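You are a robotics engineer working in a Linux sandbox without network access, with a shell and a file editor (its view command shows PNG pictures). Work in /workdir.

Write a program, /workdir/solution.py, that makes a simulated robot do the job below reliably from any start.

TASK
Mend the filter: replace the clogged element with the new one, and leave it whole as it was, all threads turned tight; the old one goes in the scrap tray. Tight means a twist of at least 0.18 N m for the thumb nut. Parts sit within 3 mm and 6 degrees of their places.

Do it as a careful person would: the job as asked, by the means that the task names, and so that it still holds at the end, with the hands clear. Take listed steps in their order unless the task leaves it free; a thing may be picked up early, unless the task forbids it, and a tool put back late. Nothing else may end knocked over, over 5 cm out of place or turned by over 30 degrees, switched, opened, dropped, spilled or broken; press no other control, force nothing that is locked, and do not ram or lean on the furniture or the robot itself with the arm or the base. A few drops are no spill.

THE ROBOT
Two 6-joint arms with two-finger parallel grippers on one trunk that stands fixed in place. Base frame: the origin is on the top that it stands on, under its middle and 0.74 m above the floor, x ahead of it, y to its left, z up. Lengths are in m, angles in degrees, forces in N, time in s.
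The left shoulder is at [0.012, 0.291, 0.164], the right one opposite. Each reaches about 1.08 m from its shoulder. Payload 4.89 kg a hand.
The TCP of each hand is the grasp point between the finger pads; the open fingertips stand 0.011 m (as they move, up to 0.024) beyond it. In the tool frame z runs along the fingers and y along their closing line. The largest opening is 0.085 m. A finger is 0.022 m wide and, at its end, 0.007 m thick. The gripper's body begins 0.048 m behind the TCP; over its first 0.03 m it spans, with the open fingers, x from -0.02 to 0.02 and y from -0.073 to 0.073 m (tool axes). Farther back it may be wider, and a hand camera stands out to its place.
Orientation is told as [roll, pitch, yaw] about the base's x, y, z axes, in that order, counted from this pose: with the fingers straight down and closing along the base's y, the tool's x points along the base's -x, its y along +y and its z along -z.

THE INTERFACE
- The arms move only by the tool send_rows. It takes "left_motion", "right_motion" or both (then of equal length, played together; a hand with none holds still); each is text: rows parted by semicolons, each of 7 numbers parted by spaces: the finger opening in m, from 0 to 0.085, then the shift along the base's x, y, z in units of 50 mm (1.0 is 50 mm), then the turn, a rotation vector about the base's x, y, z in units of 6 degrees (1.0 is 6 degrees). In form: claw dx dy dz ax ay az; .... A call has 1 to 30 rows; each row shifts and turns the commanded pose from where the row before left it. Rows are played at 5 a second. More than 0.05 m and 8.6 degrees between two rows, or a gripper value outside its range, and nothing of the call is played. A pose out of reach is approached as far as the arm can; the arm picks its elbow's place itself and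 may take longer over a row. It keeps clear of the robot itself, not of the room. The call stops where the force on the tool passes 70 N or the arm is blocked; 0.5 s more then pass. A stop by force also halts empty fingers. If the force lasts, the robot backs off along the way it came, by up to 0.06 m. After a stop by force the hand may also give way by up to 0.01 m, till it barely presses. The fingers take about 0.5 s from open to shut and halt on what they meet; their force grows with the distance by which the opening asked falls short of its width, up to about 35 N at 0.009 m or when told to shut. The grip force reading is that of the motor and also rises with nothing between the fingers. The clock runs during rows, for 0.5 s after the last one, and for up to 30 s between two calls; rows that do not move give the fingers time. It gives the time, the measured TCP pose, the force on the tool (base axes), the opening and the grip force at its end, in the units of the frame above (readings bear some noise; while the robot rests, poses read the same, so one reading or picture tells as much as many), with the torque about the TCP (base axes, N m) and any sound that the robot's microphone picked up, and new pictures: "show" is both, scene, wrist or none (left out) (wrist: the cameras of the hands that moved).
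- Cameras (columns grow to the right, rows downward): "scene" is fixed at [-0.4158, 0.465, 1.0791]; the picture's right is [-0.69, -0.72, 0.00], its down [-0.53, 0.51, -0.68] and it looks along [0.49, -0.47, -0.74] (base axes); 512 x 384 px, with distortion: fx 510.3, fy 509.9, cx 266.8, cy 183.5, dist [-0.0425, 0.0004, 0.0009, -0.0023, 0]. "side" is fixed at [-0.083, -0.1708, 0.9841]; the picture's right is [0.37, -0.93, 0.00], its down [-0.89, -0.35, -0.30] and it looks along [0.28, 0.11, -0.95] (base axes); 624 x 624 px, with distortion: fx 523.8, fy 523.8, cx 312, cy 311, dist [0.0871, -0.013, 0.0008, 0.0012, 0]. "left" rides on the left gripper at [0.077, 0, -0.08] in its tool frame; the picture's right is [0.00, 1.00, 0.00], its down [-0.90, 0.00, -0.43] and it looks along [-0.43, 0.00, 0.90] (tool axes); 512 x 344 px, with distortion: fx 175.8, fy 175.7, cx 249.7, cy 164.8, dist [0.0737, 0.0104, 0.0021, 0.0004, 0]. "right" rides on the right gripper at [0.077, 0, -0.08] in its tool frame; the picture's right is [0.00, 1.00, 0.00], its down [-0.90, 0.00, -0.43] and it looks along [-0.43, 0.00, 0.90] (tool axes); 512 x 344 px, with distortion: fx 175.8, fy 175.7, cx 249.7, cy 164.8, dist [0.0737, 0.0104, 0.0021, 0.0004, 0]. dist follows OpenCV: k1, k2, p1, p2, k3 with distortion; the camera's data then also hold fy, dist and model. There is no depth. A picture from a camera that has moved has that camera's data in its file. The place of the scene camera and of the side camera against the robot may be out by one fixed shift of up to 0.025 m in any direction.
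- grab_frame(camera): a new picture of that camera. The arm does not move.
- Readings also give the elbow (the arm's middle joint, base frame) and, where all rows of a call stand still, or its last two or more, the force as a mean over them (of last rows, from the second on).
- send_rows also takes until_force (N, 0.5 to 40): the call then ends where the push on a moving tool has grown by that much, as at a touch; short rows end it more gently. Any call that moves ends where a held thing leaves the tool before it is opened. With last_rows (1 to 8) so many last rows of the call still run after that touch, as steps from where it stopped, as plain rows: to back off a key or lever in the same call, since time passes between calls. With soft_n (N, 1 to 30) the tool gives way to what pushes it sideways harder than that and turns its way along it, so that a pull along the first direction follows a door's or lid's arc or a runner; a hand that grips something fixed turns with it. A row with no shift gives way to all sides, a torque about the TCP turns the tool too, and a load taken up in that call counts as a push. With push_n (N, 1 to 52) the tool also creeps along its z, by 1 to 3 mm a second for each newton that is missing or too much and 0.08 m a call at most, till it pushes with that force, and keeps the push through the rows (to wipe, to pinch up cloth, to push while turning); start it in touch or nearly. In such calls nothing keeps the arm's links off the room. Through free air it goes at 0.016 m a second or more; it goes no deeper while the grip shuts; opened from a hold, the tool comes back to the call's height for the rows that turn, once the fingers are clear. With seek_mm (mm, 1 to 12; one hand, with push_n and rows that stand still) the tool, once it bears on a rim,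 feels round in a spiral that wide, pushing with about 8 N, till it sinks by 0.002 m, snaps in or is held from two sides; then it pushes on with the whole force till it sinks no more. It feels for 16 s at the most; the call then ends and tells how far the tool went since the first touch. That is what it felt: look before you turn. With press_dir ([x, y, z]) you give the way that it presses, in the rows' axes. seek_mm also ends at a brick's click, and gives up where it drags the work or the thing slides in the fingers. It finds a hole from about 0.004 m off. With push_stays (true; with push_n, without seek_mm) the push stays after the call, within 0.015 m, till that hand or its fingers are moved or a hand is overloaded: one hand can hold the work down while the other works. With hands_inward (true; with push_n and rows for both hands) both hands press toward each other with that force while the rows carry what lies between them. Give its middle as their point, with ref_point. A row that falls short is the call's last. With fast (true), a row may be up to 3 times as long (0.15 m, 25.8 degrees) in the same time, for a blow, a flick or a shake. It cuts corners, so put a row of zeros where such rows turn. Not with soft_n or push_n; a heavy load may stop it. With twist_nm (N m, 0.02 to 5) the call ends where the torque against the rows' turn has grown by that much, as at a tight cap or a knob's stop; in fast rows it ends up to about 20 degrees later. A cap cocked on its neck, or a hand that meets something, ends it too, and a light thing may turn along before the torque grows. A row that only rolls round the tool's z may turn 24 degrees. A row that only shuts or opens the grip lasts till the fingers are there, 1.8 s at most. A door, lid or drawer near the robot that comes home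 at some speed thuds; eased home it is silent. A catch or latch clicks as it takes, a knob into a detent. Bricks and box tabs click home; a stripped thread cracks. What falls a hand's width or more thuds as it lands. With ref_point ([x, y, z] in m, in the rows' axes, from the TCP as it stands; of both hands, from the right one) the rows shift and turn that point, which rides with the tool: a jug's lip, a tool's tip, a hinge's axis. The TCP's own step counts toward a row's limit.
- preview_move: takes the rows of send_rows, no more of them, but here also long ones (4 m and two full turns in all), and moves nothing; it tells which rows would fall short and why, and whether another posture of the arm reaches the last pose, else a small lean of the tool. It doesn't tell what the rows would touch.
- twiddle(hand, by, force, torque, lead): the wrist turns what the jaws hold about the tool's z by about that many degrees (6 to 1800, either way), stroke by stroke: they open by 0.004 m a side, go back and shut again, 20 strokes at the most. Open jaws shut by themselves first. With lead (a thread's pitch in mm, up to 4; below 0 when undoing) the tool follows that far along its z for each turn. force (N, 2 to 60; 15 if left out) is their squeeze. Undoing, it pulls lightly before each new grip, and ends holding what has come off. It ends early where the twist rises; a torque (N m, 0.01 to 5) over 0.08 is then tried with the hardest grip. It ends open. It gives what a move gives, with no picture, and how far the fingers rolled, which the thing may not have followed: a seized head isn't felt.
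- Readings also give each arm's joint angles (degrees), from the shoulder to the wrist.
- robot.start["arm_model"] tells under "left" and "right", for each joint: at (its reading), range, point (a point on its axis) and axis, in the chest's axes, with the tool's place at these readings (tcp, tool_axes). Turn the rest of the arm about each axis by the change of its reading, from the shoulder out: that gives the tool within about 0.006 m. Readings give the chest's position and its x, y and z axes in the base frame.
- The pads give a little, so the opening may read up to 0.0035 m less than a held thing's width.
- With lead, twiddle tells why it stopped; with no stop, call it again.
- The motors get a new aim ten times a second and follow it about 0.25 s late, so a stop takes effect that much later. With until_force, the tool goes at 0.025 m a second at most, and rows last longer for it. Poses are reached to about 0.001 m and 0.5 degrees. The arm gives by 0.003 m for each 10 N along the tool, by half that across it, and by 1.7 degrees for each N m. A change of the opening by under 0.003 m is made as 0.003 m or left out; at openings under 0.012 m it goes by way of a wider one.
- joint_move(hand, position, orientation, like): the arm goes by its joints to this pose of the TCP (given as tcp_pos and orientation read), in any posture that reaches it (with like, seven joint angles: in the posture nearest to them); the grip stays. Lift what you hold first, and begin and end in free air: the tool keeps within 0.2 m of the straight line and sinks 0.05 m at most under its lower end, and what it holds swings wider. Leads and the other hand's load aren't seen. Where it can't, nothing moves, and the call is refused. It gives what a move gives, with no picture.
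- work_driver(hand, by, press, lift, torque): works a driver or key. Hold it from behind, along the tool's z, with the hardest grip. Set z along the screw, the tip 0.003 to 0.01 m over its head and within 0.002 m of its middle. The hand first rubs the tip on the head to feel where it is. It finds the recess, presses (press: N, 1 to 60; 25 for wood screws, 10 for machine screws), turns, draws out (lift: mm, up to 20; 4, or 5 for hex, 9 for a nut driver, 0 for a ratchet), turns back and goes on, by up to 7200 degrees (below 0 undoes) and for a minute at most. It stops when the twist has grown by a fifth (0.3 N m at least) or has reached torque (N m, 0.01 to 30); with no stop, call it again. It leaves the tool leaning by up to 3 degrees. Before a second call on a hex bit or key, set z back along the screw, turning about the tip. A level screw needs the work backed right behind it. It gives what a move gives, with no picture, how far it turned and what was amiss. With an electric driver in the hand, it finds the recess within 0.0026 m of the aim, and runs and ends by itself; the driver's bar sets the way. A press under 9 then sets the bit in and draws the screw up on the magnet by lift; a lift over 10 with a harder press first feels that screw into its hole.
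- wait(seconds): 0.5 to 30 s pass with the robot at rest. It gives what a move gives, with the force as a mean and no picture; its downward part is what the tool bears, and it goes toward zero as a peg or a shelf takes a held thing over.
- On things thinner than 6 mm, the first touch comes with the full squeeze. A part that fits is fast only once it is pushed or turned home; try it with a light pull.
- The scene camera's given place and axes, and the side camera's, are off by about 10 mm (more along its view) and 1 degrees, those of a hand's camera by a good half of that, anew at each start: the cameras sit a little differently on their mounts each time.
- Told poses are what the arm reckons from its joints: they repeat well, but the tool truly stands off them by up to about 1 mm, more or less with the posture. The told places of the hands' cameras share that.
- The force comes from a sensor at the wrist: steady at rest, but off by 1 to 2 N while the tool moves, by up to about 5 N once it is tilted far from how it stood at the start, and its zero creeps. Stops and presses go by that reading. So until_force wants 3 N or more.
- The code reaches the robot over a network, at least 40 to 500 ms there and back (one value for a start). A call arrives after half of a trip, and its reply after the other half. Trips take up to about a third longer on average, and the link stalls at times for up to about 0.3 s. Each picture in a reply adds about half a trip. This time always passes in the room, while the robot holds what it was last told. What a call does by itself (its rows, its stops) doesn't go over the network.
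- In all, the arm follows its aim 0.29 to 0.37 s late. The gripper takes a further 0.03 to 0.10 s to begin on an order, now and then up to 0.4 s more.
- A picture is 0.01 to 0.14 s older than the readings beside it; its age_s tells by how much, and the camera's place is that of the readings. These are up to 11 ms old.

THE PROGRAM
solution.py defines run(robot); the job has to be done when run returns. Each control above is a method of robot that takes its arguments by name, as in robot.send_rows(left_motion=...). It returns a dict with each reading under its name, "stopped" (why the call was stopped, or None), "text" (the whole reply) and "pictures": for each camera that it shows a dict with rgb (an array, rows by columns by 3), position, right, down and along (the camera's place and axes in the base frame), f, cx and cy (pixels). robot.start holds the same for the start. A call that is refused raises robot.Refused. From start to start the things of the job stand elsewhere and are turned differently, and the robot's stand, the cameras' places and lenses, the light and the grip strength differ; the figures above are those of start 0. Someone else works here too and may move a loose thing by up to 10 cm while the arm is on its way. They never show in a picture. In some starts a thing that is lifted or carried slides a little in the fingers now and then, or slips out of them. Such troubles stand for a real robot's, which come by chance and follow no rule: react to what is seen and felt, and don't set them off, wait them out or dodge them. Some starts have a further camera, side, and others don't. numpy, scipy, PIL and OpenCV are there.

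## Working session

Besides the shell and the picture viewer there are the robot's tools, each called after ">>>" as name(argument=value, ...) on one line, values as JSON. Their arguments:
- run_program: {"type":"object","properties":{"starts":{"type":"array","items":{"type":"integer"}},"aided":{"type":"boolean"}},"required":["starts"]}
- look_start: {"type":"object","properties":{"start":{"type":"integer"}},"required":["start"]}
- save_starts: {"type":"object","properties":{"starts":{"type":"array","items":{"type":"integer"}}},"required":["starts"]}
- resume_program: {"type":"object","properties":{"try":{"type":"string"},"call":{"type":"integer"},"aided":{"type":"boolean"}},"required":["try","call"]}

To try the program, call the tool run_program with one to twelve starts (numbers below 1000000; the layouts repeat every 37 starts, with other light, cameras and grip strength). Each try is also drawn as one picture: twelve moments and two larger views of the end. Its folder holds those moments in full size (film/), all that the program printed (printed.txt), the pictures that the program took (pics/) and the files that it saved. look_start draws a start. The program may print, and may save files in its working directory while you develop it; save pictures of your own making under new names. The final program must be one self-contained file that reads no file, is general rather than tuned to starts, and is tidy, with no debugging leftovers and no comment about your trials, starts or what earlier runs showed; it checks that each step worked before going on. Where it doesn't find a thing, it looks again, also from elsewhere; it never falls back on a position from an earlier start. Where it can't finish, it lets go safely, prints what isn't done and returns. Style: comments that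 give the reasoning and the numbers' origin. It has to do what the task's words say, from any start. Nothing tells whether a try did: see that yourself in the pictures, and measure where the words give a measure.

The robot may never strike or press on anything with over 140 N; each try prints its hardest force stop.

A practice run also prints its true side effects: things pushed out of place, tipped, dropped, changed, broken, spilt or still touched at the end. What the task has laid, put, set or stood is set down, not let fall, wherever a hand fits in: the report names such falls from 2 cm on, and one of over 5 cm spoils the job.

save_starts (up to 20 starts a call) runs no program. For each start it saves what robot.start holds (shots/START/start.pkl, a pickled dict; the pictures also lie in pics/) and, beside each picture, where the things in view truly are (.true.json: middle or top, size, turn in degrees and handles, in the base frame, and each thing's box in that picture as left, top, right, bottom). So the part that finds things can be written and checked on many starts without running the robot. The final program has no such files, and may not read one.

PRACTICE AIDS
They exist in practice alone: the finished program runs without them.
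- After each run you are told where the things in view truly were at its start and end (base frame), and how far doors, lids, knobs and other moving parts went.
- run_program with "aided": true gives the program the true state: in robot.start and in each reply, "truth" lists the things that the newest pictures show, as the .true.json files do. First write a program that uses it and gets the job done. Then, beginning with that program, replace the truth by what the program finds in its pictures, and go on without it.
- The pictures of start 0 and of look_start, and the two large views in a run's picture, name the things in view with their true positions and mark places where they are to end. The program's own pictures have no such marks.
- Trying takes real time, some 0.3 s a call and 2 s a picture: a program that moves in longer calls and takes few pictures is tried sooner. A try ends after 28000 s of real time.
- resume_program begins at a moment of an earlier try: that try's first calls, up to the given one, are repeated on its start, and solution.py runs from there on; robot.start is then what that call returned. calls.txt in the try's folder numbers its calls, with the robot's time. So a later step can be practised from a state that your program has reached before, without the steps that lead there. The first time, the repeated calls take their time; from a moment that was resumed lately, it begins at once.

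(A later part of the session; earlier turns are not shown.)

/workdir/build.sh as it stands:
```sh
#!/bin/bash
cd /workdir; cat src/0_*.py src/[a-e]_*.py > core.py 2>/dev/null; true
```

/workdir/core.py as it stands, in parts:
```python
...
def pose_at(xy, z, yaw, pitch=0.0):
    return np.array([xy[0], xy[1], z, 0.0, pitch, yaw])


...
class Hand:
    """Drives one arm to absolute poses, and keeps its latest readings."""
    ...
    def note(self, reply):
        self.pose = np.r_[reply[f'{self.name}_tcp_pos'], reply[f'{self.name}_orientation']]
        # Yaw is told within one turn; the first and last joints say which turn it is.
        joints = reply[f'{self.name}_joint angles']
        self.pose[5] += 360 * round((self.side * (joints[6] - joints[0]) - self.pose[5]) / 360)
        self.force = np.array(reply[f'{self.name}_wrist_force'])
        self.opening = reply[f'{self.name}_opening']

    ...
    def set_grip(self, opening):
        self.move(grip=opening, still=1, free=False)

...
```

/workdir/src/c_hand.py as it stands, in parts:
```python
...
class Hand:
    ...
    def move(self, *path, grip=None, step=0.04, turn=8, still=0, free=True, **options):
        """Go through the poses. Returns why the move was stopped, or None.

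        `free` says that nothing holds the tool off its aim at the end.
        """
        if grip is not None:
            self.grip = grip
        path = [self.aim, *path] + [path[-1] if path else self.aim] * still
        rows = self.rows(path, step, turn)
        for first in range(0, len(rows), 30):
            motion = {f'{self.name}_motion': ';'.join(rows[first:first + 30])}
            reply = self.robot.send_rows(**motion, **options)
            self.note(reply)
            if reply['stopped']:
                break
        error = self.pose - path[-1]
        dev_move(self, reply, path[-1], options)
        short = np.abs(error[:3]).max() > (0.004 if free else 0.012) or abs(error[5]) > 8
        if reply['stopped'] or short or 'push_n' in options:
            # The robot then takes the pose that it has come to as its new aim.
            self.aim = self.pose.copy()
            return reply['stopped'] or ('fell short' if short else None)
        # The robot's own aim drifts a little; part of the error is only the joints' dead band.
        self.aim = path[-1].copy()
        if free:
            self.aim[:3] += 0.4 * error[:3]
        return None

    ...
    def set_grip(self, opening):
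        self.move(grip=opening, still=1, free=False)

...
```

>>> run_program(starts=[74,77], aided=true)

```text
start 74: the program crashed; ended at 67 s after 32 calls; force stops 0; side effects: none; picture: runs/018_start74/film.png
truly, at the start (base frame, m): new element middle [0.076, 0.121, 0.024], turned -176.0 degrees; spring seat middle [0.145, -0.01, 0.086], turned -90.0 degrees; filter bowl middle [0.145, -0.01, 0.064], turned -90.0 degrees; thumb nut middle [0.145, -0.01, 0.104], turned -90.0 degrees; clogged element middle [0.145, -0.01, 0.056], turned -90.0 degrees; scrap tray top [0.07, -0.176, 0.004], turned -112.0 degrees; light switch rocker middle [0.534, 0.2, 0.453], turned to 7.0 degrees (shut -7.0, open 7.0); filter leaflet middle [0.389, -0.018, 0.133], turned -84.0 degrees
truly, at the end (base frame, m): new element middle [0.076, 0.121, 0.024], turned -176.0 degrees; spring seat middle [0.145, -0.01, 0.086], turned -90.0 degrees; filter bowl middle [0.145, -0.01, 0.064], turned -90.0 degrees; thumb nut middle [0.145, -0.01, 0.104], turned -90.0 degrees; clogged element middle [0.145, -0.01, 0.056], turned -90.0 degrees; scrap tray top [0.07, -0.176, 0.004], turned -112.0 degrees; scrap tray middle [0.07, -0.176, 0.013], turned -112.0 degrees; filter leaflet middle [0.389, -0.018, 0.133], turned -84.0 degrees
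truly, parts that move: light switch rocker turns from -7 (shut) to 7 (open) degrees: 7 at the start, 7 to 7 on the way, 7 at the end
Traceback (most recent call last):
  File "solution.py", line 1045, in run
    job.mend()
    ~~~~~~~~^^
  File "solution.py", line 1018, in mend
    self.unscrew(hand)
    ~~~~~~~~~~~~^^^^^^
  File "solution.py", line 967, in unscrew
    slack = self.regrip(hand, z + turns * PITCH, low)
  File "solution.py", line 944, in regrip
    hand.move(grip=NUT.width - 0.012, free=False)
    ~~~~~~~~~^^^^^^^^^^^^^^^^^^^^^^^^^^^^^^^^^^^^
  File "solution.py", line 533, in move
    dev_move(self, reply, path[-1], options)
                   ^^^^^
UnboundLocalError: cannot access local variable 'reply' where it is not associated with a value

start 77: the program crashed; ended at 62 s after 32 calls; force stops 0; side effects: none; picture: runs/018_start77/film.png
truly, at the start (base frame, m): new element middle [0.063, 0.189, 0.024], turned 6.0 degrees; spring seat middle [0.095, 0.04, 0.086], turned -90.0 degrees; filter bowl middle [0.095, 0.04, 0.064], turned -90.0 degrees; thumb nut middle [0.095, 0.04, 0.104], turned -90.0 degrees; clogged element middle [0.095, 0.04, 0.056], turned -90.0 degrees; scrap tray top [0.024, -0.23, 0.004], turned -52.0 degrees; light switch rocker middle [0.484, 0.25, 0.453], turned to 7.0 degrees (shut -7.0, open 7.0); filter leaflet middle [0.338, 0.096, 0.133], turned -96.0 degrees
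truly, at the end (base frame, m): new element middle [0.063, 0.189, 0.024], turned 6.0 degrees; spring seat middle [0.095, 0.04, 0.086], turned -90.0 degrees; filter bowl middle [0.095, 0.04, 0.064], turned -90.0 degrees; thumb nut middle [0.095, 0.04, 0.104], turned -90.0 degrees; clogged element middle [0.095, 0.04, 0.056], turned -90.0 degrees; scrap tray top [0.024, -0.23, 0.004], turned -52.0 degrees; filter leaflet middle [0.338, 0.096, 0.133], turned -96.0 degrees; scrap tray middle [0.024, -0.23, 0.013], turned -52.0 degrees
truly, parts that move: light switch rocker turns from -7 (shut) to 7 (open) degrees: 7 at the start, 7 to 7 on the way, 7 at the end
Traceback (most recent call last):
  File "solution.py", line 1045, in run
    job.mend()
    ~~~~~~~~^^
  File "solution.py", line 1018, in mend
    self.unscrew(hand)
    ~~~~~~~~~~~~^^^^^^
  File "solution.py", line 967, in unscrew
    slack = self.regrip(hand, z + turns * PITCH, low)
  File "solution.py", line 944, in regrip
    hand.move(grip=NUT.width - 0.012, free=False)
    ~~~~~~~~~^^^^^^^^^^^^^^^^^^^^^^^^^^^^^^^^^^^^
  File "solution.py", line 533, in move
    dev_move(self, reply, path[-1], options)
                   ^^^^^
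UnboundLocalError: cannot access local variable 'reply' where it is not associated with a value
```

```bash
cd /workdir; sed -i 's/        path = \[self.aim, \*path\] + \[path\[-1\] if path else self.aim\] \* still/        path = [self.aim, *(path or [self.aim])]\n        path += path[-1:] * still/' src/c_hand.py; sed -i 's/self.move(grip=opening, still=1, free=False)/self.move(grip=opening, free=False)/' src/c_hand.py; ./build.sh; cp core.py solution.py; grep -v '^        true' runs/018_start77/log.txt | cut -c1-220
```

```text
    r 5.7 [190.5, -169.7, 360.5] [0.1, 0.0, 170.1] err [0.5, 0.3, 0.5] F [0.1, 0.1, 0.3] Tz -0.01 op 0.0851 
    r 7.5 [190.5, -169.9, 360.4] [0.1, 0.0, 90.1] err [0.5, 0.1, 0.4] F [0.2, -0.8, -0.1] Tz 0.0 op 0.0851 
    l 13.1 [189.4, 171.1, 359.6] [0.2, 0.0, -170.2] err [-0.6, 1.1, -0.4] F [0.2, 0.4, -0.3] Tz -0.01 op 0.0851 
    l 14.9 [190.2, 170.8, 359.4] [0.1, -0.1, -90.0] err [0.2, 0.8, -0.6] F [-0.3, 0.4, -0.3] Tz -0.01 op 0.0851 
card [ 0.242  0.107 -6.   ] 0.5
filter [  0.094   0.038 -10.   ] 0.33
tray [ 2.90e-02 -2.31e-01 -5.00e+01] 0.71
element [0.063 0.188 0.   ] 0.78
merit left 4 [54.9, -1000.0]
merit right 4 [-1000.0, 45.9]
    r 24.6 [60.1, -869.4, 500.0] [0.3, 0.1, -53.7] err [0.1, 0.6, 0.0] F [0.2, 0.1, 0.3] Tz -0.02 op 0.0851 
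    l 25.6 [190.1, 170.9, 359.3] [0.1, -0.1, -90.1] err [0.0, 0.6, -0.5] F [-0.2, 0.3, -0.4] Tz -0.01 op 0.0562 
  travel [105.0, 27.9] 2.9 3 359.8
    l 28.5 [93.4, 38.2, 211.9] [0.1, -0.1, -70.0] err [-0.5, 0.5, 0.7] F [-0.3, 0.0, 0.0] Tz -0.01 op 0.0562 
  sight [91.0, 44.2] 0.89
  travel [27.9, 33.1] 2.9 3 211.5
    l 34.0 [93.5, 38.0, 211.5] [0.0, -0.1, -230.2] err [-0.4, 0.3, 0.3] F [-0.4, 0.3, -0.2] Tz 0.0 op 0.0562 
  sight [100.2, 38.8] 0.81
  travel [33.0, 19.9] 0.0 3 211.3
    l 35.8 [94.1, 38.5, 151.4] [0.0, -0.1, -230.2] err [0.2, 0.8, 0.2] F [0.0, 0.1, 0.1] Tz -0.01 op 0.0562 
  sight [99.6, 40.1] 0.96
  travel [19.9, 19.9] -0.0 3 151.3
    l 39.2 [93.9, 38.1, 151.3] [0.1, -0.1, -149.9] err [0.0, 0.4, 0.1] F [0.2, 0.4, 0.1] Tz 0.01 op 0.0562 
  sight [95.9, 44.5] 0.86
  travel [19.9, 18.5] 0.0 3 151.2
    l 42.6 [93.9, 38.1, 151.1] [0.2, -0.2, -70.0] err [0.0, 0.4, -0.1] F [-0.4, 0.3, -0.3] Tz 0.01 op 0.0562 
  sight [91.3, 42.4] 0.82
calibrated left [95.1, 40.5] 0.39 [3.4, 2.1, 7.7]
again [ 0.239  0.105 -6.   ] [0.095 0.041 0.   ]
    l 44.8 [93.9, 38.1, 151.1] [0.2, -0.2, -70.0] err [0.0, 0.2, -0.1] F [-0.2, 0.2, -0.1] Tz 0.01 op 0.0126 
  travel [14.6, 11.0] 0.0 3 151.2
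    l 48.1 [94.7, 40.9, 147.5] [0.1, -0.2, -145.0] err [-0.4, 0.4, -0.1] F [0.0, 0.2, -0.4] Tz -0.01 op 0.0126 
    l 50.3 [95.1, 40.5, 135.7] [0.0, -0.2, -145.0] err [-0.0, -0.0, 4.1] F [0.0, 0.2, 0.6] Tz 0.01 op 0.0126 {'until_force': 4} stopped in row 8 (left hand): the force on the tool changed by as much as was asked; the com
    l 51.1 [94.9, 40.9, 147.9] [-0.2, 0.2, -145.0] err [-0.2, 0.4, 0.3] F [0.1, 0.2, -0.5] Tz 0.0 op 0.0126 
top 0.1
strokes -180 -110
    l 52.2 [94.9, 40.9, 147.8] [-0.3, 0.2, -145.0] err [-0.1, 0.2, 0.1] F [-0.2, 0.3, -0.6] Tz 0.0 op 0.0403 
  travel [13.0, 10.1] 0.0 3 147.7
    l 54.5 [94.9, 41.0, 144.5] [-0.2, 0.1, -180.0] err [-0.2, 0.5, -0.4] F [-0.1, 0.4, -0.2] Tz 0.01 op 0.0403 
    l 55.4 [94.9, 41.0, 139.4] [-0.3, 0.1, -179.9] err [-0.2, 0.5, 0.2] F [0.0, 0.2, 0.2] Tz 0.01 op 0.0403 
    l 57.9 [94.9, 41.0, 123.2] [-0.2, 0.1, -179.9] err [-0.2, 0.5, 0.3] F [0.0, 0.0, 0.1] Tz 0.01 op 0.0403 {'until_force': 6}
    l 59.6 [94.9, 39.9, 123.7] [0.0, 0.1, -179.9] err [-0.1, -0.8, 0.7] F [-1.4, -2.3, 2.2] Tz -0.03 op 0.03 
    l 61.1 [94.9, 39.9, 123.6] [-0.1, 0.1, -179.9] err [-0.1, -0.8, 0.6] F [0.0, 0.5, -0.1] Tz -0.01 op 0.04 
    l 62.0 [95.3, 40.9, 122.6] [0.0, 0.1, -179.9] err [0.2, 0.4, -0.3] F [0.0, 0.2, -0.1] Tz 0.0 op 0.0396 
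```

>>> run_program(starts=[74,77], aided=true)

```text
start 74: the program ran to its end; ended at 145 s after 80 calls; force stops 0; side effects: none; picture: runs/019_start74/film.png
truly, at the start (base frame, m): new element middle [0.076, 0.121, 0.024], turned -176.0 degrees; spring seat middle [0.145, -0.01, 0.086], turned -90.0 degrees; filter bowl middle [0.145, -0.01, 0.064], turned -90.0 degrees; thumb nut middle [0.145, -0.01, 0.104], turned -90.0 degrees; clogged element middle [0.145, -0.01, 0.056], turned -90.0 degrees; scrap tray top [0.07, -0.176, 0.004], turned -112.0 degrees; light switch rocker middle [0.534, 0.2, 0.453], turned to 7.0 degrees (shut -7.0, open 7.0); filter leaflet middle [0.389, -0.018, 0.133], turned -84.0 degrees
truly, at the end (base frame, m): new element middle [0.076, 0.121, 0.024], turned -176.0 degrees; spring seat middle [0.145, -0.01, 0.086], turned -90.0 degrees; filter bowl middle [0.145, -0.01, 0.064], turned -90.0 degrees; thumb nut middle [0.145, -0.01, 0.108], turned -84.0 degrees; clogged element middle [0.145, -0.01, 0.056], turned -90.0 degrees; scrap tray top [0.07, -0.176, 0.004], turned -112.0 degrees; filter leaflet middle [0.389, -0.018, 0.133], turned -84.0 degrees; scrap tray middle [0.07, -0.176, 0.013], turned -112.0 degrees
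truly, parts that move: light switch rocker turns from -7 (shut) to 7 (open) degrees: 7 at the start, 7 to 7 on the way, 7 at the end
Not done: the thumb nut does not come off the stud.
   ! 145.0 [146.0, -8.7, 210.6] stopped in row 3 (left hand): the held thing left the tool; the commanded pose is now the measured one

start 77: the program ran to its end; ended at 659 s after 453 calls; force stops 0; side effects: none; picture: runs/019_start77/film.png
truly, at the start (base frame, m): new element middle [0.063, 0.189, 0.024], turned 6.0 degrees; spring seat middle [0.095, 0.04, 0.086], turned -90.0 degrees; filter bowl middle [0.095, 0.04, 0.064], turned -90.0 degrees; thumb nut middle [0.095, 0.04, 0.104], turned -90.0 degrees; clogged element middle [0.095, 0.04, 0.056], turned -90.0 degrees; scrap tray top [0.024, -0.23, 0.004], turned -52.0 degrees; light switch rocker middle [0.484, 0.25, 0.453], turned to 7.0 degrees (shut -7.0, open 7.0); filter leaflet middle [0.338, 0.096, 0.133], turned -96.0 degrees
truly, at the end (base frame, m): new element middle [0.095, 0.04, 0.056], turned 75.0 degrees; spring seat middle [0.096, 0.04, 0.086], turned -82.0 degrees; filter bowl middle [0.095, 0.04, 0.064], turned -80.0 degrees; thumb nut middle [0.095, 0.04, 0.104], turned -132.0 degrees; clogged element middle [0.029, -0.231, 0.028], turned -91.0 degrees; scrap tray top [0.024, -0.23, 0.004], turned -52.0 degrees; light switch rocker middle [0.484, 0.25, 0.453], turned to 7.0 degrees (shut -7.0, open 7.0); filter leaflet middle [0.338, 0.096, 0.133], turned -96.0 degrees
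truly, parts that move: light switch rocker turns from -7 (shut) to 7 (open) degrees: 7 at the start, 7 to 7 on the way, 7 at the end; brown box lid flap turns from 90 (shut) to 0 (open) degrees: 0 at the start, 0 to 0 on the way, 0 at the end
DONE top diff -0.1
```

```bash
cd /workdir; grep -v '^        true' runs/019_start74/log.txt | sed -n '/^strokes/,$p' | cut -c1-150 | tail -32; echo; grep -v '^   \|^  travel' runs/019_start77/log.txt | cut -c1-150;  grep -v 'true [fsnc]' runs/019_start77/log.txt | sed -n '/^on stud thumb/,$p' | cut -c1-190 | (head -12; echo ...; tail -42)
```

```text
    l 95.8 [145.6, -8.6, 124.8] [0.2, 0.0, -212.2] err [0.3, 0.1, 0.3] F [-0.2, 0.4, 0.1] Tz -0.01 op 0.0399 
    l 97.0 [145.3, -9.2, 125.0] [0.4, 0.1, -212.2] err [-0.1, -0.5, 0.4] F [-1.5, -2.2, 0.8] Tz -0.02 op 0.0296 
    l 99.1 [144.9, -8.7, 125.4] [0.3, -0.1, -68.3] err [-0.5, -0.0, 0.5] F [-3.8, -0.5, 2.2] Tz -0.04 op 0.0296 
    l 100.7 [144.9, -8.7, 125.3] [0.3, -0.1, -68.1] err [-0.5, -0.0, 0.4] F [0.5, -0.2, -0.3] Tz 0.0 op 0.0405 
    l 102.8 [145.8, -8.7, 124.3] [0.1, -0.1, -212.4] err [0.5, 0.0, -0.6] F [-0.2, 0.4, 0.1] Tz 0.0 op 0.0405 
    l 104.0 [145.2, -9.2, 124.9] [0.3, -0.1, -212.4] err [-0.3, -0.5, 0.2] F [-1.6, -2.1, 0.6] Tz 0.02 op 0.0299 
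    l 106.0 [144.8, -8.8, 125.2] [0.3, 0.0, -68.3] err [-0.7, -0.1, -0.1] F [-3.9, -1.1, 0.0] Tz -0.05 op 0.0299 
    l 107.7 [144.7, -8.8, 125.1] [0.3, 0.0, -68.1] err [-0.8, -0.1, -0.2] F [0.2, 0.2, -0.5] Tz -0.02 op 0.0396 
    l 109.7 [145.8, -8.7, 124.9] [0.2, 0.0, -212.3] err [0.5, 0.0, -0.4] F [0.3, 0.2, -0.1] Tz -0.01 op 0.0396 
    l 110.9 [145.5, -9.2, 125.3] [0.4, 0.1, -212.2] err [-0.0, -0.5, 0.2] F [-1.7, -1.7, 0.8] Tz 0.01 op 0.0299 
    l 113.1 [144.8, -8.6, 125.6] [0.3, -0.2, -68.0] err [-0.7, 0.1, -0.1] F [-3.6, -0.6, 0.1] Tz -0.04 op 0.0299 
    l 114.8 [144.8, -8.6, 125.6] [0.3, -0.2, -67.8] err [-0.7, 0.1, -0.1] F [-0.3, 0.3, -0.4] Tz 0.0 op 0.0396 
    l 116.8 [145.8, -8.4, 125.9] [0.1, -0.2, -212.1] err [0.5, 0.3, 0.2] F [0.1, 0.4, -0.4] Tz -0.01 op 0.0399 
    l 118.0 [145.3, -9.1, 125.9] [0.3, -0.2, -212.1] err [-0.2, -0.5, 0.1] F [-1.1, -1.8, 0.2] Tz 0.0 op 0.0296 
    l 120.2 [144.8, -8.8, 126.4] [0.2, -0.1, -68.1] err [-0.7, -0.2, 0.3] F [-3.1, 0.4, 0.1] Tz -0.05 op 0.0296 
    l 121.6 [144.8, -8.8, 126.4] [0.3, -0.1, -68.0] err [-0.7, -0.2, -2.2] F [-2.0, -0.7, -4.7] Tz 0.0 op 0.0296 
    l 122.6 [144.8, -8.8, 126.4] [0.3, -0.1, -68.0] err [-0.7, -0.2, 0.3] F [-3.7, -0.4, -0.1] Tz -0.01 op 0.0296 
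    l 123.8 [145.7, -8.5, 126.5] [0.3, -0.1, -67.9] err [0.2, 0.1, 0.4] F [0.4, 0.8, -0.5] Tz -0.01 op 0.0405 
    l 125.9 [145.7, -8.6, 126.3] [0.0, -0.1, -212.4] err [0.4, 0.1, 0.2] F [0.5, 0.2, -0.3] Tz 0.0 op 0.0405 
    l 127.1 [145.6, -9.1, 126.4] [0.2, -0.1, -212.4] err [0.1, -0.4, 0.2] F [-1.1, -2.0, 0.5] Tz -0.02 op 0.0287 
    l 129.1 [144.8, -8.7, 127.0] [0.4, 0.1, -67.9] err [-0.7, -0.0, 0.5] F [-4.3, -0.1, -0.1] Tz -0.05 op 0.0287 
    l 130.6 [144.8, -8.7, 127.0] [0.3, 0.1, -67.7] err [-0.7, -0.0, -2.0] F [-2.5, -1.8, -7.6] Tz -0.02 op 0.0287 
    l 131.6 [144.8, -8.7, 127.0] [0.3, 0.1, -67.7] err [-0.7, -0.0, 0.5] F [-3.9, 0.2, 0.4] Tz -0.02 op 0.0287 
    l 132.8 [145.8, -8.7, 126.9] [0.3, 0.1, -68.2] err [0.3, -0.0, 0.4] F [0.2, 0.1, 0.1] Tz -0.02 op 0.0399 
    l 134.9 [145.6, -8.6, 127.4] [0.2, 0.0, -212.3] err [0.3, 0.1, 0.9] F [-0.1, 0.3, -0.3] Tz -0.01 op 0.0399 
    l 136.1 [145.4, -9.0, 127.7] [0.4, 0.0, -212.3] err [-0.0, -0.3, 0.8] F [-1.7, -1.9, 0.2] Tz 0.01 op 0.0296 
    l 138.1 [144.8, -8.6, 127.9] [0.2, -0.2, -68.6] err [-0.6, 0.1, 1.0] F [-3.6, -0.1, 2.8] Tz -0.07 op 0.0296 
    l 139.5 [144.8, -8.7, 127.9] [0.3, -0.1, -68.5] err [-0.6, -0.0, -1.5] F [-2.3, -0.6, -1.9] Tz -0.04 op 0.0296 
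free after 4.0
    l 140.8 [144.9, -8.3, 129.2] [0.0, 0.0, -68.4] err [-0.4, 0.4, -17.5] F [-0.7, 2.1, 1.7] Tz -0.03 op 0.0292 {'until_force': 15} stopped in row 3 (
Not done: the thumb nut does not come off the stud.
    l 145.0 [146.0, -8.7, 210.6] [0.1, -0.3, -68.4] err [1.1, -0.4, -39.4] F [0.4, 0.4, -0.4] Tz -0.03 op 0.018  stopped in row 3 (left hand): the hel

card [ 0.242  0.107 -6.   ] 0.51
filter [ 0.094  0.037 10.   ] 0.34
tray [ 2.90e-02 -2.31e-01 -5.00e+01] 0.71
element [0.063 0.188 0.   ] 0.78
merit left 4 [55.0, -1000.0]
merit right 4 [-1000.0, 45.9]
  sight [90.8, 44.2] 0.91
  sight [99.8, 39.3] 0.87
  sight [99.6, 40.3] 0.93
  sight [96.0, 44.5] 0.86
  sight [91.2, 42.3] 0.82
calibrated left [95.1, 40.5] 0.42 [3.3, 1.9, 6.3]
again [ 0.239  0.105 -6.   ] [0.095 0.041 0.   ]
top 0.1
strokes -180 -110
free after 6.03
in hand thumb nut [-0.5, 0.5] 1.02 0.03
in hand thumb nut [-0.7, -0.2] 1.05 0.03
stand thumb nut True 0.0
stood thumb nut [179.7, 112.6] [-0.3, 0.6] 0.89
on filter bowl [0.2, 0.2] 1.01
in hand bowl [-0.9, -0.2] 0.79 0.0529
in hand bowl [-0.6, -0.2] 0.89 0.0529
stand bowl True 0.3
stood bowl [96.2, -79.7] [0.2, 0.3] 0.92
on filter spring seat [0.3, -0.0] 0.7
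in hand spring seat [-1.2, -0.2] 0.88 0.0178
in hand spring seat [-2.2, 0.3] 0.76 0.0178
stand spring seat True 0.6
stood spring seat [11.6, 124.1] [-0.4, 0.1] 1.15
on filter clogged element [0.6, 0.1] 1.01
in hand clogged element [0.3, -0.3] 1.22 0.0392
in hand clogged element [-0.0, -0.4] 1.26 0.0392
stand clogged element True -0.6
stood clogged element [28.9, -230.1] [-0.1, 0.6] 1.25
  sight [58.4, 184.0] 1.2
  sight [68.3, 191.6] 1.33
  sight [68.7, 192.2] 1.18
  sight [67.2, 183.3] 1.2
  sight [58.1, 183.1] 1.1
calibrated right [62.6, 188.6] 0.09 [-2.3, 5.4, -2.3]
sight new element [62.9, 188.4] [0.3, -0.2] 1.18
in hand new element [1.8, 0.2] 1.06 0.0389
in hand new element [2.4, 0.2] 1.08 0.0389
on stud new element True -1.2 [0.6, 0.1]
fitted new element [0.1, -0.6] 1.01
sight spring seat [11.4, 124.3] [-0.2, 0.2] 1.14
in hand spring seat [-1.0, 1.2] 0.73 0.0178
in hand spring seat [0.0, -0.3] 0.93 0.0178
on stud spring seat True -0.1 [1.0, -0.4]
fitted spring seat [1.2, -0.3] 0.46
sight bowl [96.3, -79.8] [0.1, -0.1] 0.94
in hand bowl [-0.6, -0.3] 0.72 0.0525
in hand bowl [-1.2, -0.5] 0.8 0.0525
on stud bowl True 0.1 [0.5, -0.9]
fitted bowl [0.4, -0.2] 1.0
sight thumb nut [179.8, 112.7] [0.2, 0.1] 0.91
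in hand thumb nut [-0.4, -0.1] 1.03 0.03
in hand thumb nut [-0.1, -0.2] 1.08 0.03
on stud thumb nut True -0.3 [0.4, -0.3]
run down 6.04 stopped in row 3 (left hand): the torque grew by the amount asked; the commanded pose is now the measured one
tighten -0.5 stopped in row 3 (left hand): the torque grew by the amount asked; the commanded pose is now the measured one
top 0.0
DONE top diff -0.1
on stud thumb nut True -0.3 [0.4, -0.3]
    l 475.9 [95.6, 40.0, 129.5] [0.1, 0.1, -180.2] err [0.5, -0.5, 0.5] F [2.2, -4.1, -0.3] Tz 0.04 op 0.03 {'twist_nm': 0.12}
    l 477.4 [95.6, 40.0, 129.4] [0.1, 0.1, -180.4] err [0.5, -0.5, 0.4] F [0.6, 0.5, 0.2] Tz 0.02 op 0.0396 
    l 478.7 [94.9, 40.7, 129.3] [0.2, 0.1, -109.9] err [-0.2, 0.2, -0.2] F [0.5, 0.2, 0.0] Tz 0.0 op 0.0396 
    l 479.8 [95.3, 40.5, 129.5] [0.2, 0.1, -110.0] err [0.3, -0.1, 0.1] F [2.7, -1.0, 0.7] Tz -0.01 op 0.0296 
    l 481.1 [95.6, 39.8, 129.2] [0.2, 0.2, -180.3] err [0.5, -0.7, 0.4] F [4.6, -1.0, 2.5] Tz 0.03 op 0.0296 {'twist_nm': 0.12}
    l 482.6 [95.6, 39.9, 129.2] [0.3, 0.2, -180.4] err [0.5, -0.6, 0.4] F [0.5, 0.1, 0.1] Tz 0.0 op 0.0407 
    l 483.9 [94.9, 40.6, 129.4] [0.1, -0.2, -110.1] err [-0.2, 0.1, 0.1] F [0.6, 0.4, 0.4] Tz -0.02 op 0.0407 
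    l 485.1 [95.3, 40.4, 129.6] [0.2, -0.2, -110.2] err [0.3, -0.2, 0.3] F [2.3, -0.4, 0.7] Tz -0.01 op 0.0292 
    l 486.3 [95.6, 40.1, 129.5] [0.1, -0.1, -179.9] err [0.5, -0.4, 0.9] F [4.7, -1.9, 0.6] Tz 0.02 op 0.0292 {'twist_nm': 0.12}
    l 487.8 [95.5, 40.1, 129.4] [0.1, -0.1, -180.0] err [0.4, -0.4, 0.8] F [0.4, 0.0, -0.1] Tz -0.01 op 0.04 
    l 489.1 [94.8, 40.9, 129.1] [0.1, -0.1, -109.8] err [-0.3, 0.4, 0.0] F [0.4, -0.3, -0.1] Tz 0.0 op 0.04 
...
    l 617.1 [95.4, 39.8, 124.4] [0.1, -0.1, -180.2] err [0.3, -0.7, 0.7] F [0.2, 0.6, -0.1] Tz -0.01 op 0.0396 
    l 618.4 [94.4, 40.2, 124.4] [0.2, -0.1, -110.2] err [-0.7, -0.3, 0.2] F [0.6, 0.4, -0.1] Tz -0.01 op 0.0396 
    l 619.5 [95.1, 39.9, 124.8] [0.3, -0.1, -110.2] err [0.3, -0.5, 0.5] F [3.2, -0.6, 0.6] Tz 0.0 op 0.0296 
    l 620.8 [95.3, 39.9, 124.6] [0.3, -0.1, -180.1] err [0.2, -0.6, 1.1] F [0.4, 0.9, 2.9] Tz 0.02 op 0.0296 {'twist_nm': 0.12}
    l 622.2 [95.5, 40.2, 123.6] [0.3, -0.1, -180.2] err [0.4, -0.3, 0.1] F [0.5, 0.5, 0.0] Tz 0.0 op 0.0396 
    l 623.5 [95.3, 40.0, 124.6] [-0.1, -0.2, -110.0] err [0.2, -0.5, 0.6] F [0.7, 0.4, -0.2] Tz -0.01 op 0.0396 
    l 624.6 [95.3, 40.0, 124.7] [-0.2, -0.2, -110.0] err [0.1, -0.3, 0.4] F [0.7, 0.2, 0.3] Tz -0.01 op 0.0292 
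    l 625.9 [95.3, 39.9, 124.4] [0.0, -0.3, -180.1] err [0.2, -0.6, 1.0] F [-1.2, -2.5, 2.8] Tz 0.03 op 0.0289 {'twist_nm': 0.12}
    l 627.4 [95.3, 39.9, 124.4] [0.0, -0.3, -180.2] err [0.2, -0.6, 1.0] F [0.5, 0.4, -0.2] Tz 0.0 op 0.04 
    l 628.7 [95.8, 40.8, 123.6] [0.1, -0.3, -109.8] err [0.7, 0.3, -0.3] F [0.6, 0.5, 0.2] Tz -0.01 op 0.04 
    l 629.8 [95.6, 40.7, 123.7] [0.0, -0.3, -110.3] err [0.2, 0.1, -0.1] F [-0.4, 0.5, 0.3] Tz 0.02 op 0.03 
    l 631.0 [96.2, 40.0, 123.6] [0.0, -0.3, -180.1] err [1.1, -0.5, 0.4] F [3.9, -2.1, 0.2] Tz 0.04 op 0.03 {'twist_nm': 0.12}
    l 632.6 [96.2, 39.9, 123.5] [-0.1, -0.3, -180.2] err [1.1, -0.6, 0.3] F [0.2, 0.4, 0.0] Tz 0.0 op 0.0396 
    l 633.9 [94.8, 40.5, 123.7] [0.0, -0.3, -109.8] err [-0.3, -0.0, 0.0] F [0.4, 0.7, 0.6] Tz 0.01 op 0.0396 
    l 635.0 [95.1, 40.4, 123.9] [0.1, -0.3, -110.3] err [0.1, -0.1, 0.2] F [2.0, -0.1, 0.8] Tz 0.03 op 0.0296 
    l 636.1 [94.9, 39.6, 124.0] [0.2, -0.3, -142.6] err [-0.2, -0.9, 1.0] F [0.9, -0.9, 0.9] Tz -0.18 op 0.0292 {'twist_nm': 0.12} stopped in row 3 (left hand): the torque grew by the amount
run down 6.04 stopped in row 3 (left hand): the torque grew by the amount asked; the commanded pose is now the measured one
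        true thumb nut [0.095, 0.04, 0.104] -126.0 0
    l 637.3 [94.9, 39.7, 124.0] [0.2, -0.3, -138.8] err [0.0, 0.1, 0.0] F [0.4, 0.6, 0.1] Tz 0.0 op 0.04 
    l 638.4 [95.3, 41.3, 123.0] [0.1, 0.1, -106.4] err [0.2, 0.8, 0.1] F [1.0, 0.8, 0.4] Tz 0.0 op 0.04 
    l 639.4 [95.3, 41.3, 123.2] [0.2, 0.1, -106.4] err [0.1, 0.5, 0.3] F [1.4, 0.3, 0.2] Tz 0.02 op 0.0292 
    l 640.5 [95.4, 41.3, 123.2] [0.1, 0.1, -109.5] err [0.2, 0.5, 0.3] F [0.8, 0.2, -0.2] Tz -0.21 op 0.0292 {'twist_nm': 0.25} stopped in row 3 (left hand): the torque grew by the amount as
tighten -0.5 stopped in row 3 (left hand): the torque grew by the amount asked; the commanded pose is now the measured one
        true thumb nut [0.095, 0.04, 0.104] -125.0 0
    l 642.1 [95.4, 41.3, 123.1] [0.1, 0.1, -109.3] err [0.0, 0.0, -0.1] F [0.2, 0.3, -0.7] Tz 0.02 op 0.04 
    l 643.0 [95.4, 40.5, 122.8] [0.1, 0.1, -109.3] err [0.3, -0.0, -0.1] F [0.4, 0.5, -0.4] Tz 0.0 op 0.04 
    l 644.1 [95.4, 40.4, 122.9] [0.1, 0.1, -109.7] err [0.2, -0.1, 0.0] F [-0.3, 2.0, 2.5] Tz -0.01 op 0.0289 
        true thumb nut [0.095, 0.04, 0.104] -125.0 0
    l 646.0 [95.5, 40.5, 122.8] [0.1, 0.1, -117.2] err [0.3, -0.0, -0.1] F [-0.1, 2.0, 1.9] Tz 0.21 op 0.0289 
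        true thumb nut [0.095, 0.04, 0.104] -132.0 0
    l 647.2 [95.5, 40.5, 122.8] [0.1, 0.1, -117.7] err [0.3, -0.0, -0.1] F [0.5, 0.9, -0.1] Tz 0.01 op 0.0481 
    l 648.7 [95.0, 40.6, 160.9] [0.1, 0.1, -117.7] err [-0.2, 0.1, -0.3] F [0.4, 1.0, -0.2] Tz -0.02 op 0.0481 
        true thumb nut [0.095, 0.04, 0.104] -132.0 0
    l 650.0 [95.0, 40.6, 160.9] [0.1, 0.1, -117.7] err [-0.1, 0.0, -0.2] F [0.5, 0.7, -0.4] Tz -0.02 op 0.0118 
  travel [24.5, 11.0] 0.0 3 161.1
    l 652.1 [94.9, 40.6, 147.6] [0.0, 0.1, -144.6] err [-0.2, 0.1, 0.0] F [0.1, 0.3, 0.4] Tz 0.01 op 0.0118 
    l 654.5 [95.3, 40.0, 135.6] [0.0, 0.0, -144.5] err [0.2, -0.5, 4.0] F [0.5, 0.6, 0.7] Tz 0.02 op 0.0118 {'until_force': 4} stopped in row 9 (left hand): the force on the tool changed by 
    l 655.3 [95.2, 40.7, 147.8] [0.1, 0.0, -144.5] err [-0.1, 0.7, 0.2] F [-0.1, 0.2, -0.4] Tz -0.01 op 0.0118 
top 0.0
DONE top diff -0.1
  travel [11.1, 185.2] 0.0 3 360.0
    l 659.0 [189.5, 170.1, 359.6] [-0.1, 0.0, -90.2] err [-0.5, 0.1, -0.4] F [0.5, 0.2, -0.3] Tz 0.0 op 0.0118 
```

```bash
cd /workdir; grep -n '63[5-9]\.\|64[0-2]\.' runs/019_start77/calls.txt | cut -c1-120 | head; cat > solution.py <<'E'
import sys
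sys.path.insert(0,'/workdir')
from core import *
def run(robot):
    h=Hand(robot,'left'); F=np.array([0.0955,0.0399])
    def nut():
        rd=robot.grab_frame(camera='left'); return [t['yaw'] for t in rd['truth'] if t['name']=='thumb nut']
    def mv(y,**k):
        rows=h.rows([h.aim,pose_at(F,0.123,y)],0.04,k.pop('turn',8)); h.aim=pose_at(F,0.123,y)
        rd=robot.send_rows(left_motion=';'.join(rows),**k); h.note(rd); return rd
    h.set_grip(0.04); h.aim=h.pose.copy(); mv(-110,turn=24); h.set_grip(0.018)
    print('start',nut())
    for k in range(1,22):
        rd=mv(-110-3*k); T=rd['left_torque'][2]
        print(3*k,h.pose[5],'Tz',T,'nut',nut(),'later',robot.wait(seconds=0.5)['left_torque'][2],'heard' in rd['text'])
    h.set_grip(0.04); print(nut())
E
```

```text
432:432 635.0 s send_rows
433:433 636.1 s send_rows
434:434 636.2 s grab_frame
435:435 637.3 s send_rows
436:436 638.4 s send_rows
437:437 639.4 s send_rows
438:438 640.5 s send_rows
439:439 640.6 s grab_frame
440:440 642.1 s send_rows
```

```bash
cd /workdir; ls; ls runs | tail -20; wc -l src/*.py; cat build.sh; cat solution.py | tail -80
```

```text
__pycache__
build.sh
core.py
data.py
feas.py
geo.py
lib0.py
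lib1.py
log.txt
mont.py
pics
runs
shots
solution.py
src
start0
t1.py
t2.py
tab.py
truth.py
tv.py
v
016_start45
016_start46
016_start47
016_start48
017_start49
017_start50
017_start51
017_start52
017_start54
017_start55
017_start57
017_start59
017_start60
017_start62
017_start63
017_start68
018_start74
018_start77
019_start74
019_start77
  226 src/a_geom.py
  246 src/b_see.py
   90 src/c_hand.py
  491 src/d_job.py
   18 src/e_dev.py
 1071 total
#!/bin/bash
cd /workdir; cat src/0_*.py src/[a-e]_*.py > core.py 2>/dev/null; true
import sys
sys.path.insert(0,'/workdir')
from core import *
def run(robot):
    h=Hand(robot,'left'); F=np.array([0.0955,0.0399])
    def nut():
        rd=robot.grab_frame(camera='left'); return [t['yaw'] for t in rd['truth'] if t['name']=='thumb nut']
    def mv(y,**k):
        rows=h.rows([h.aim,pose_at(F,0.123,y)],0.04,k.pop('turn',8)); h.aim=pose_at(F,0.123,y)
        rd=robot.send_rows(left_motion=';'.join(rows),**k); h.note(rd); return rd
    h.set_grip(0.04); h.aim=h.pose.copy(); mv(-110,turn=24); h.set_grip(0.018)
    print('start',nut())
    for k in range(1,22):
        rd=mv(-110-3*k); T=rd['left_torque'][2]
        print(3*k,h.pose[5],'Tz',T,'nut',nut(),'later',robot.wait(seconds=0.5)['left_torque'][2],'heard' in rd['text'])
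    h.set_grip(0.04); print(nut())
```

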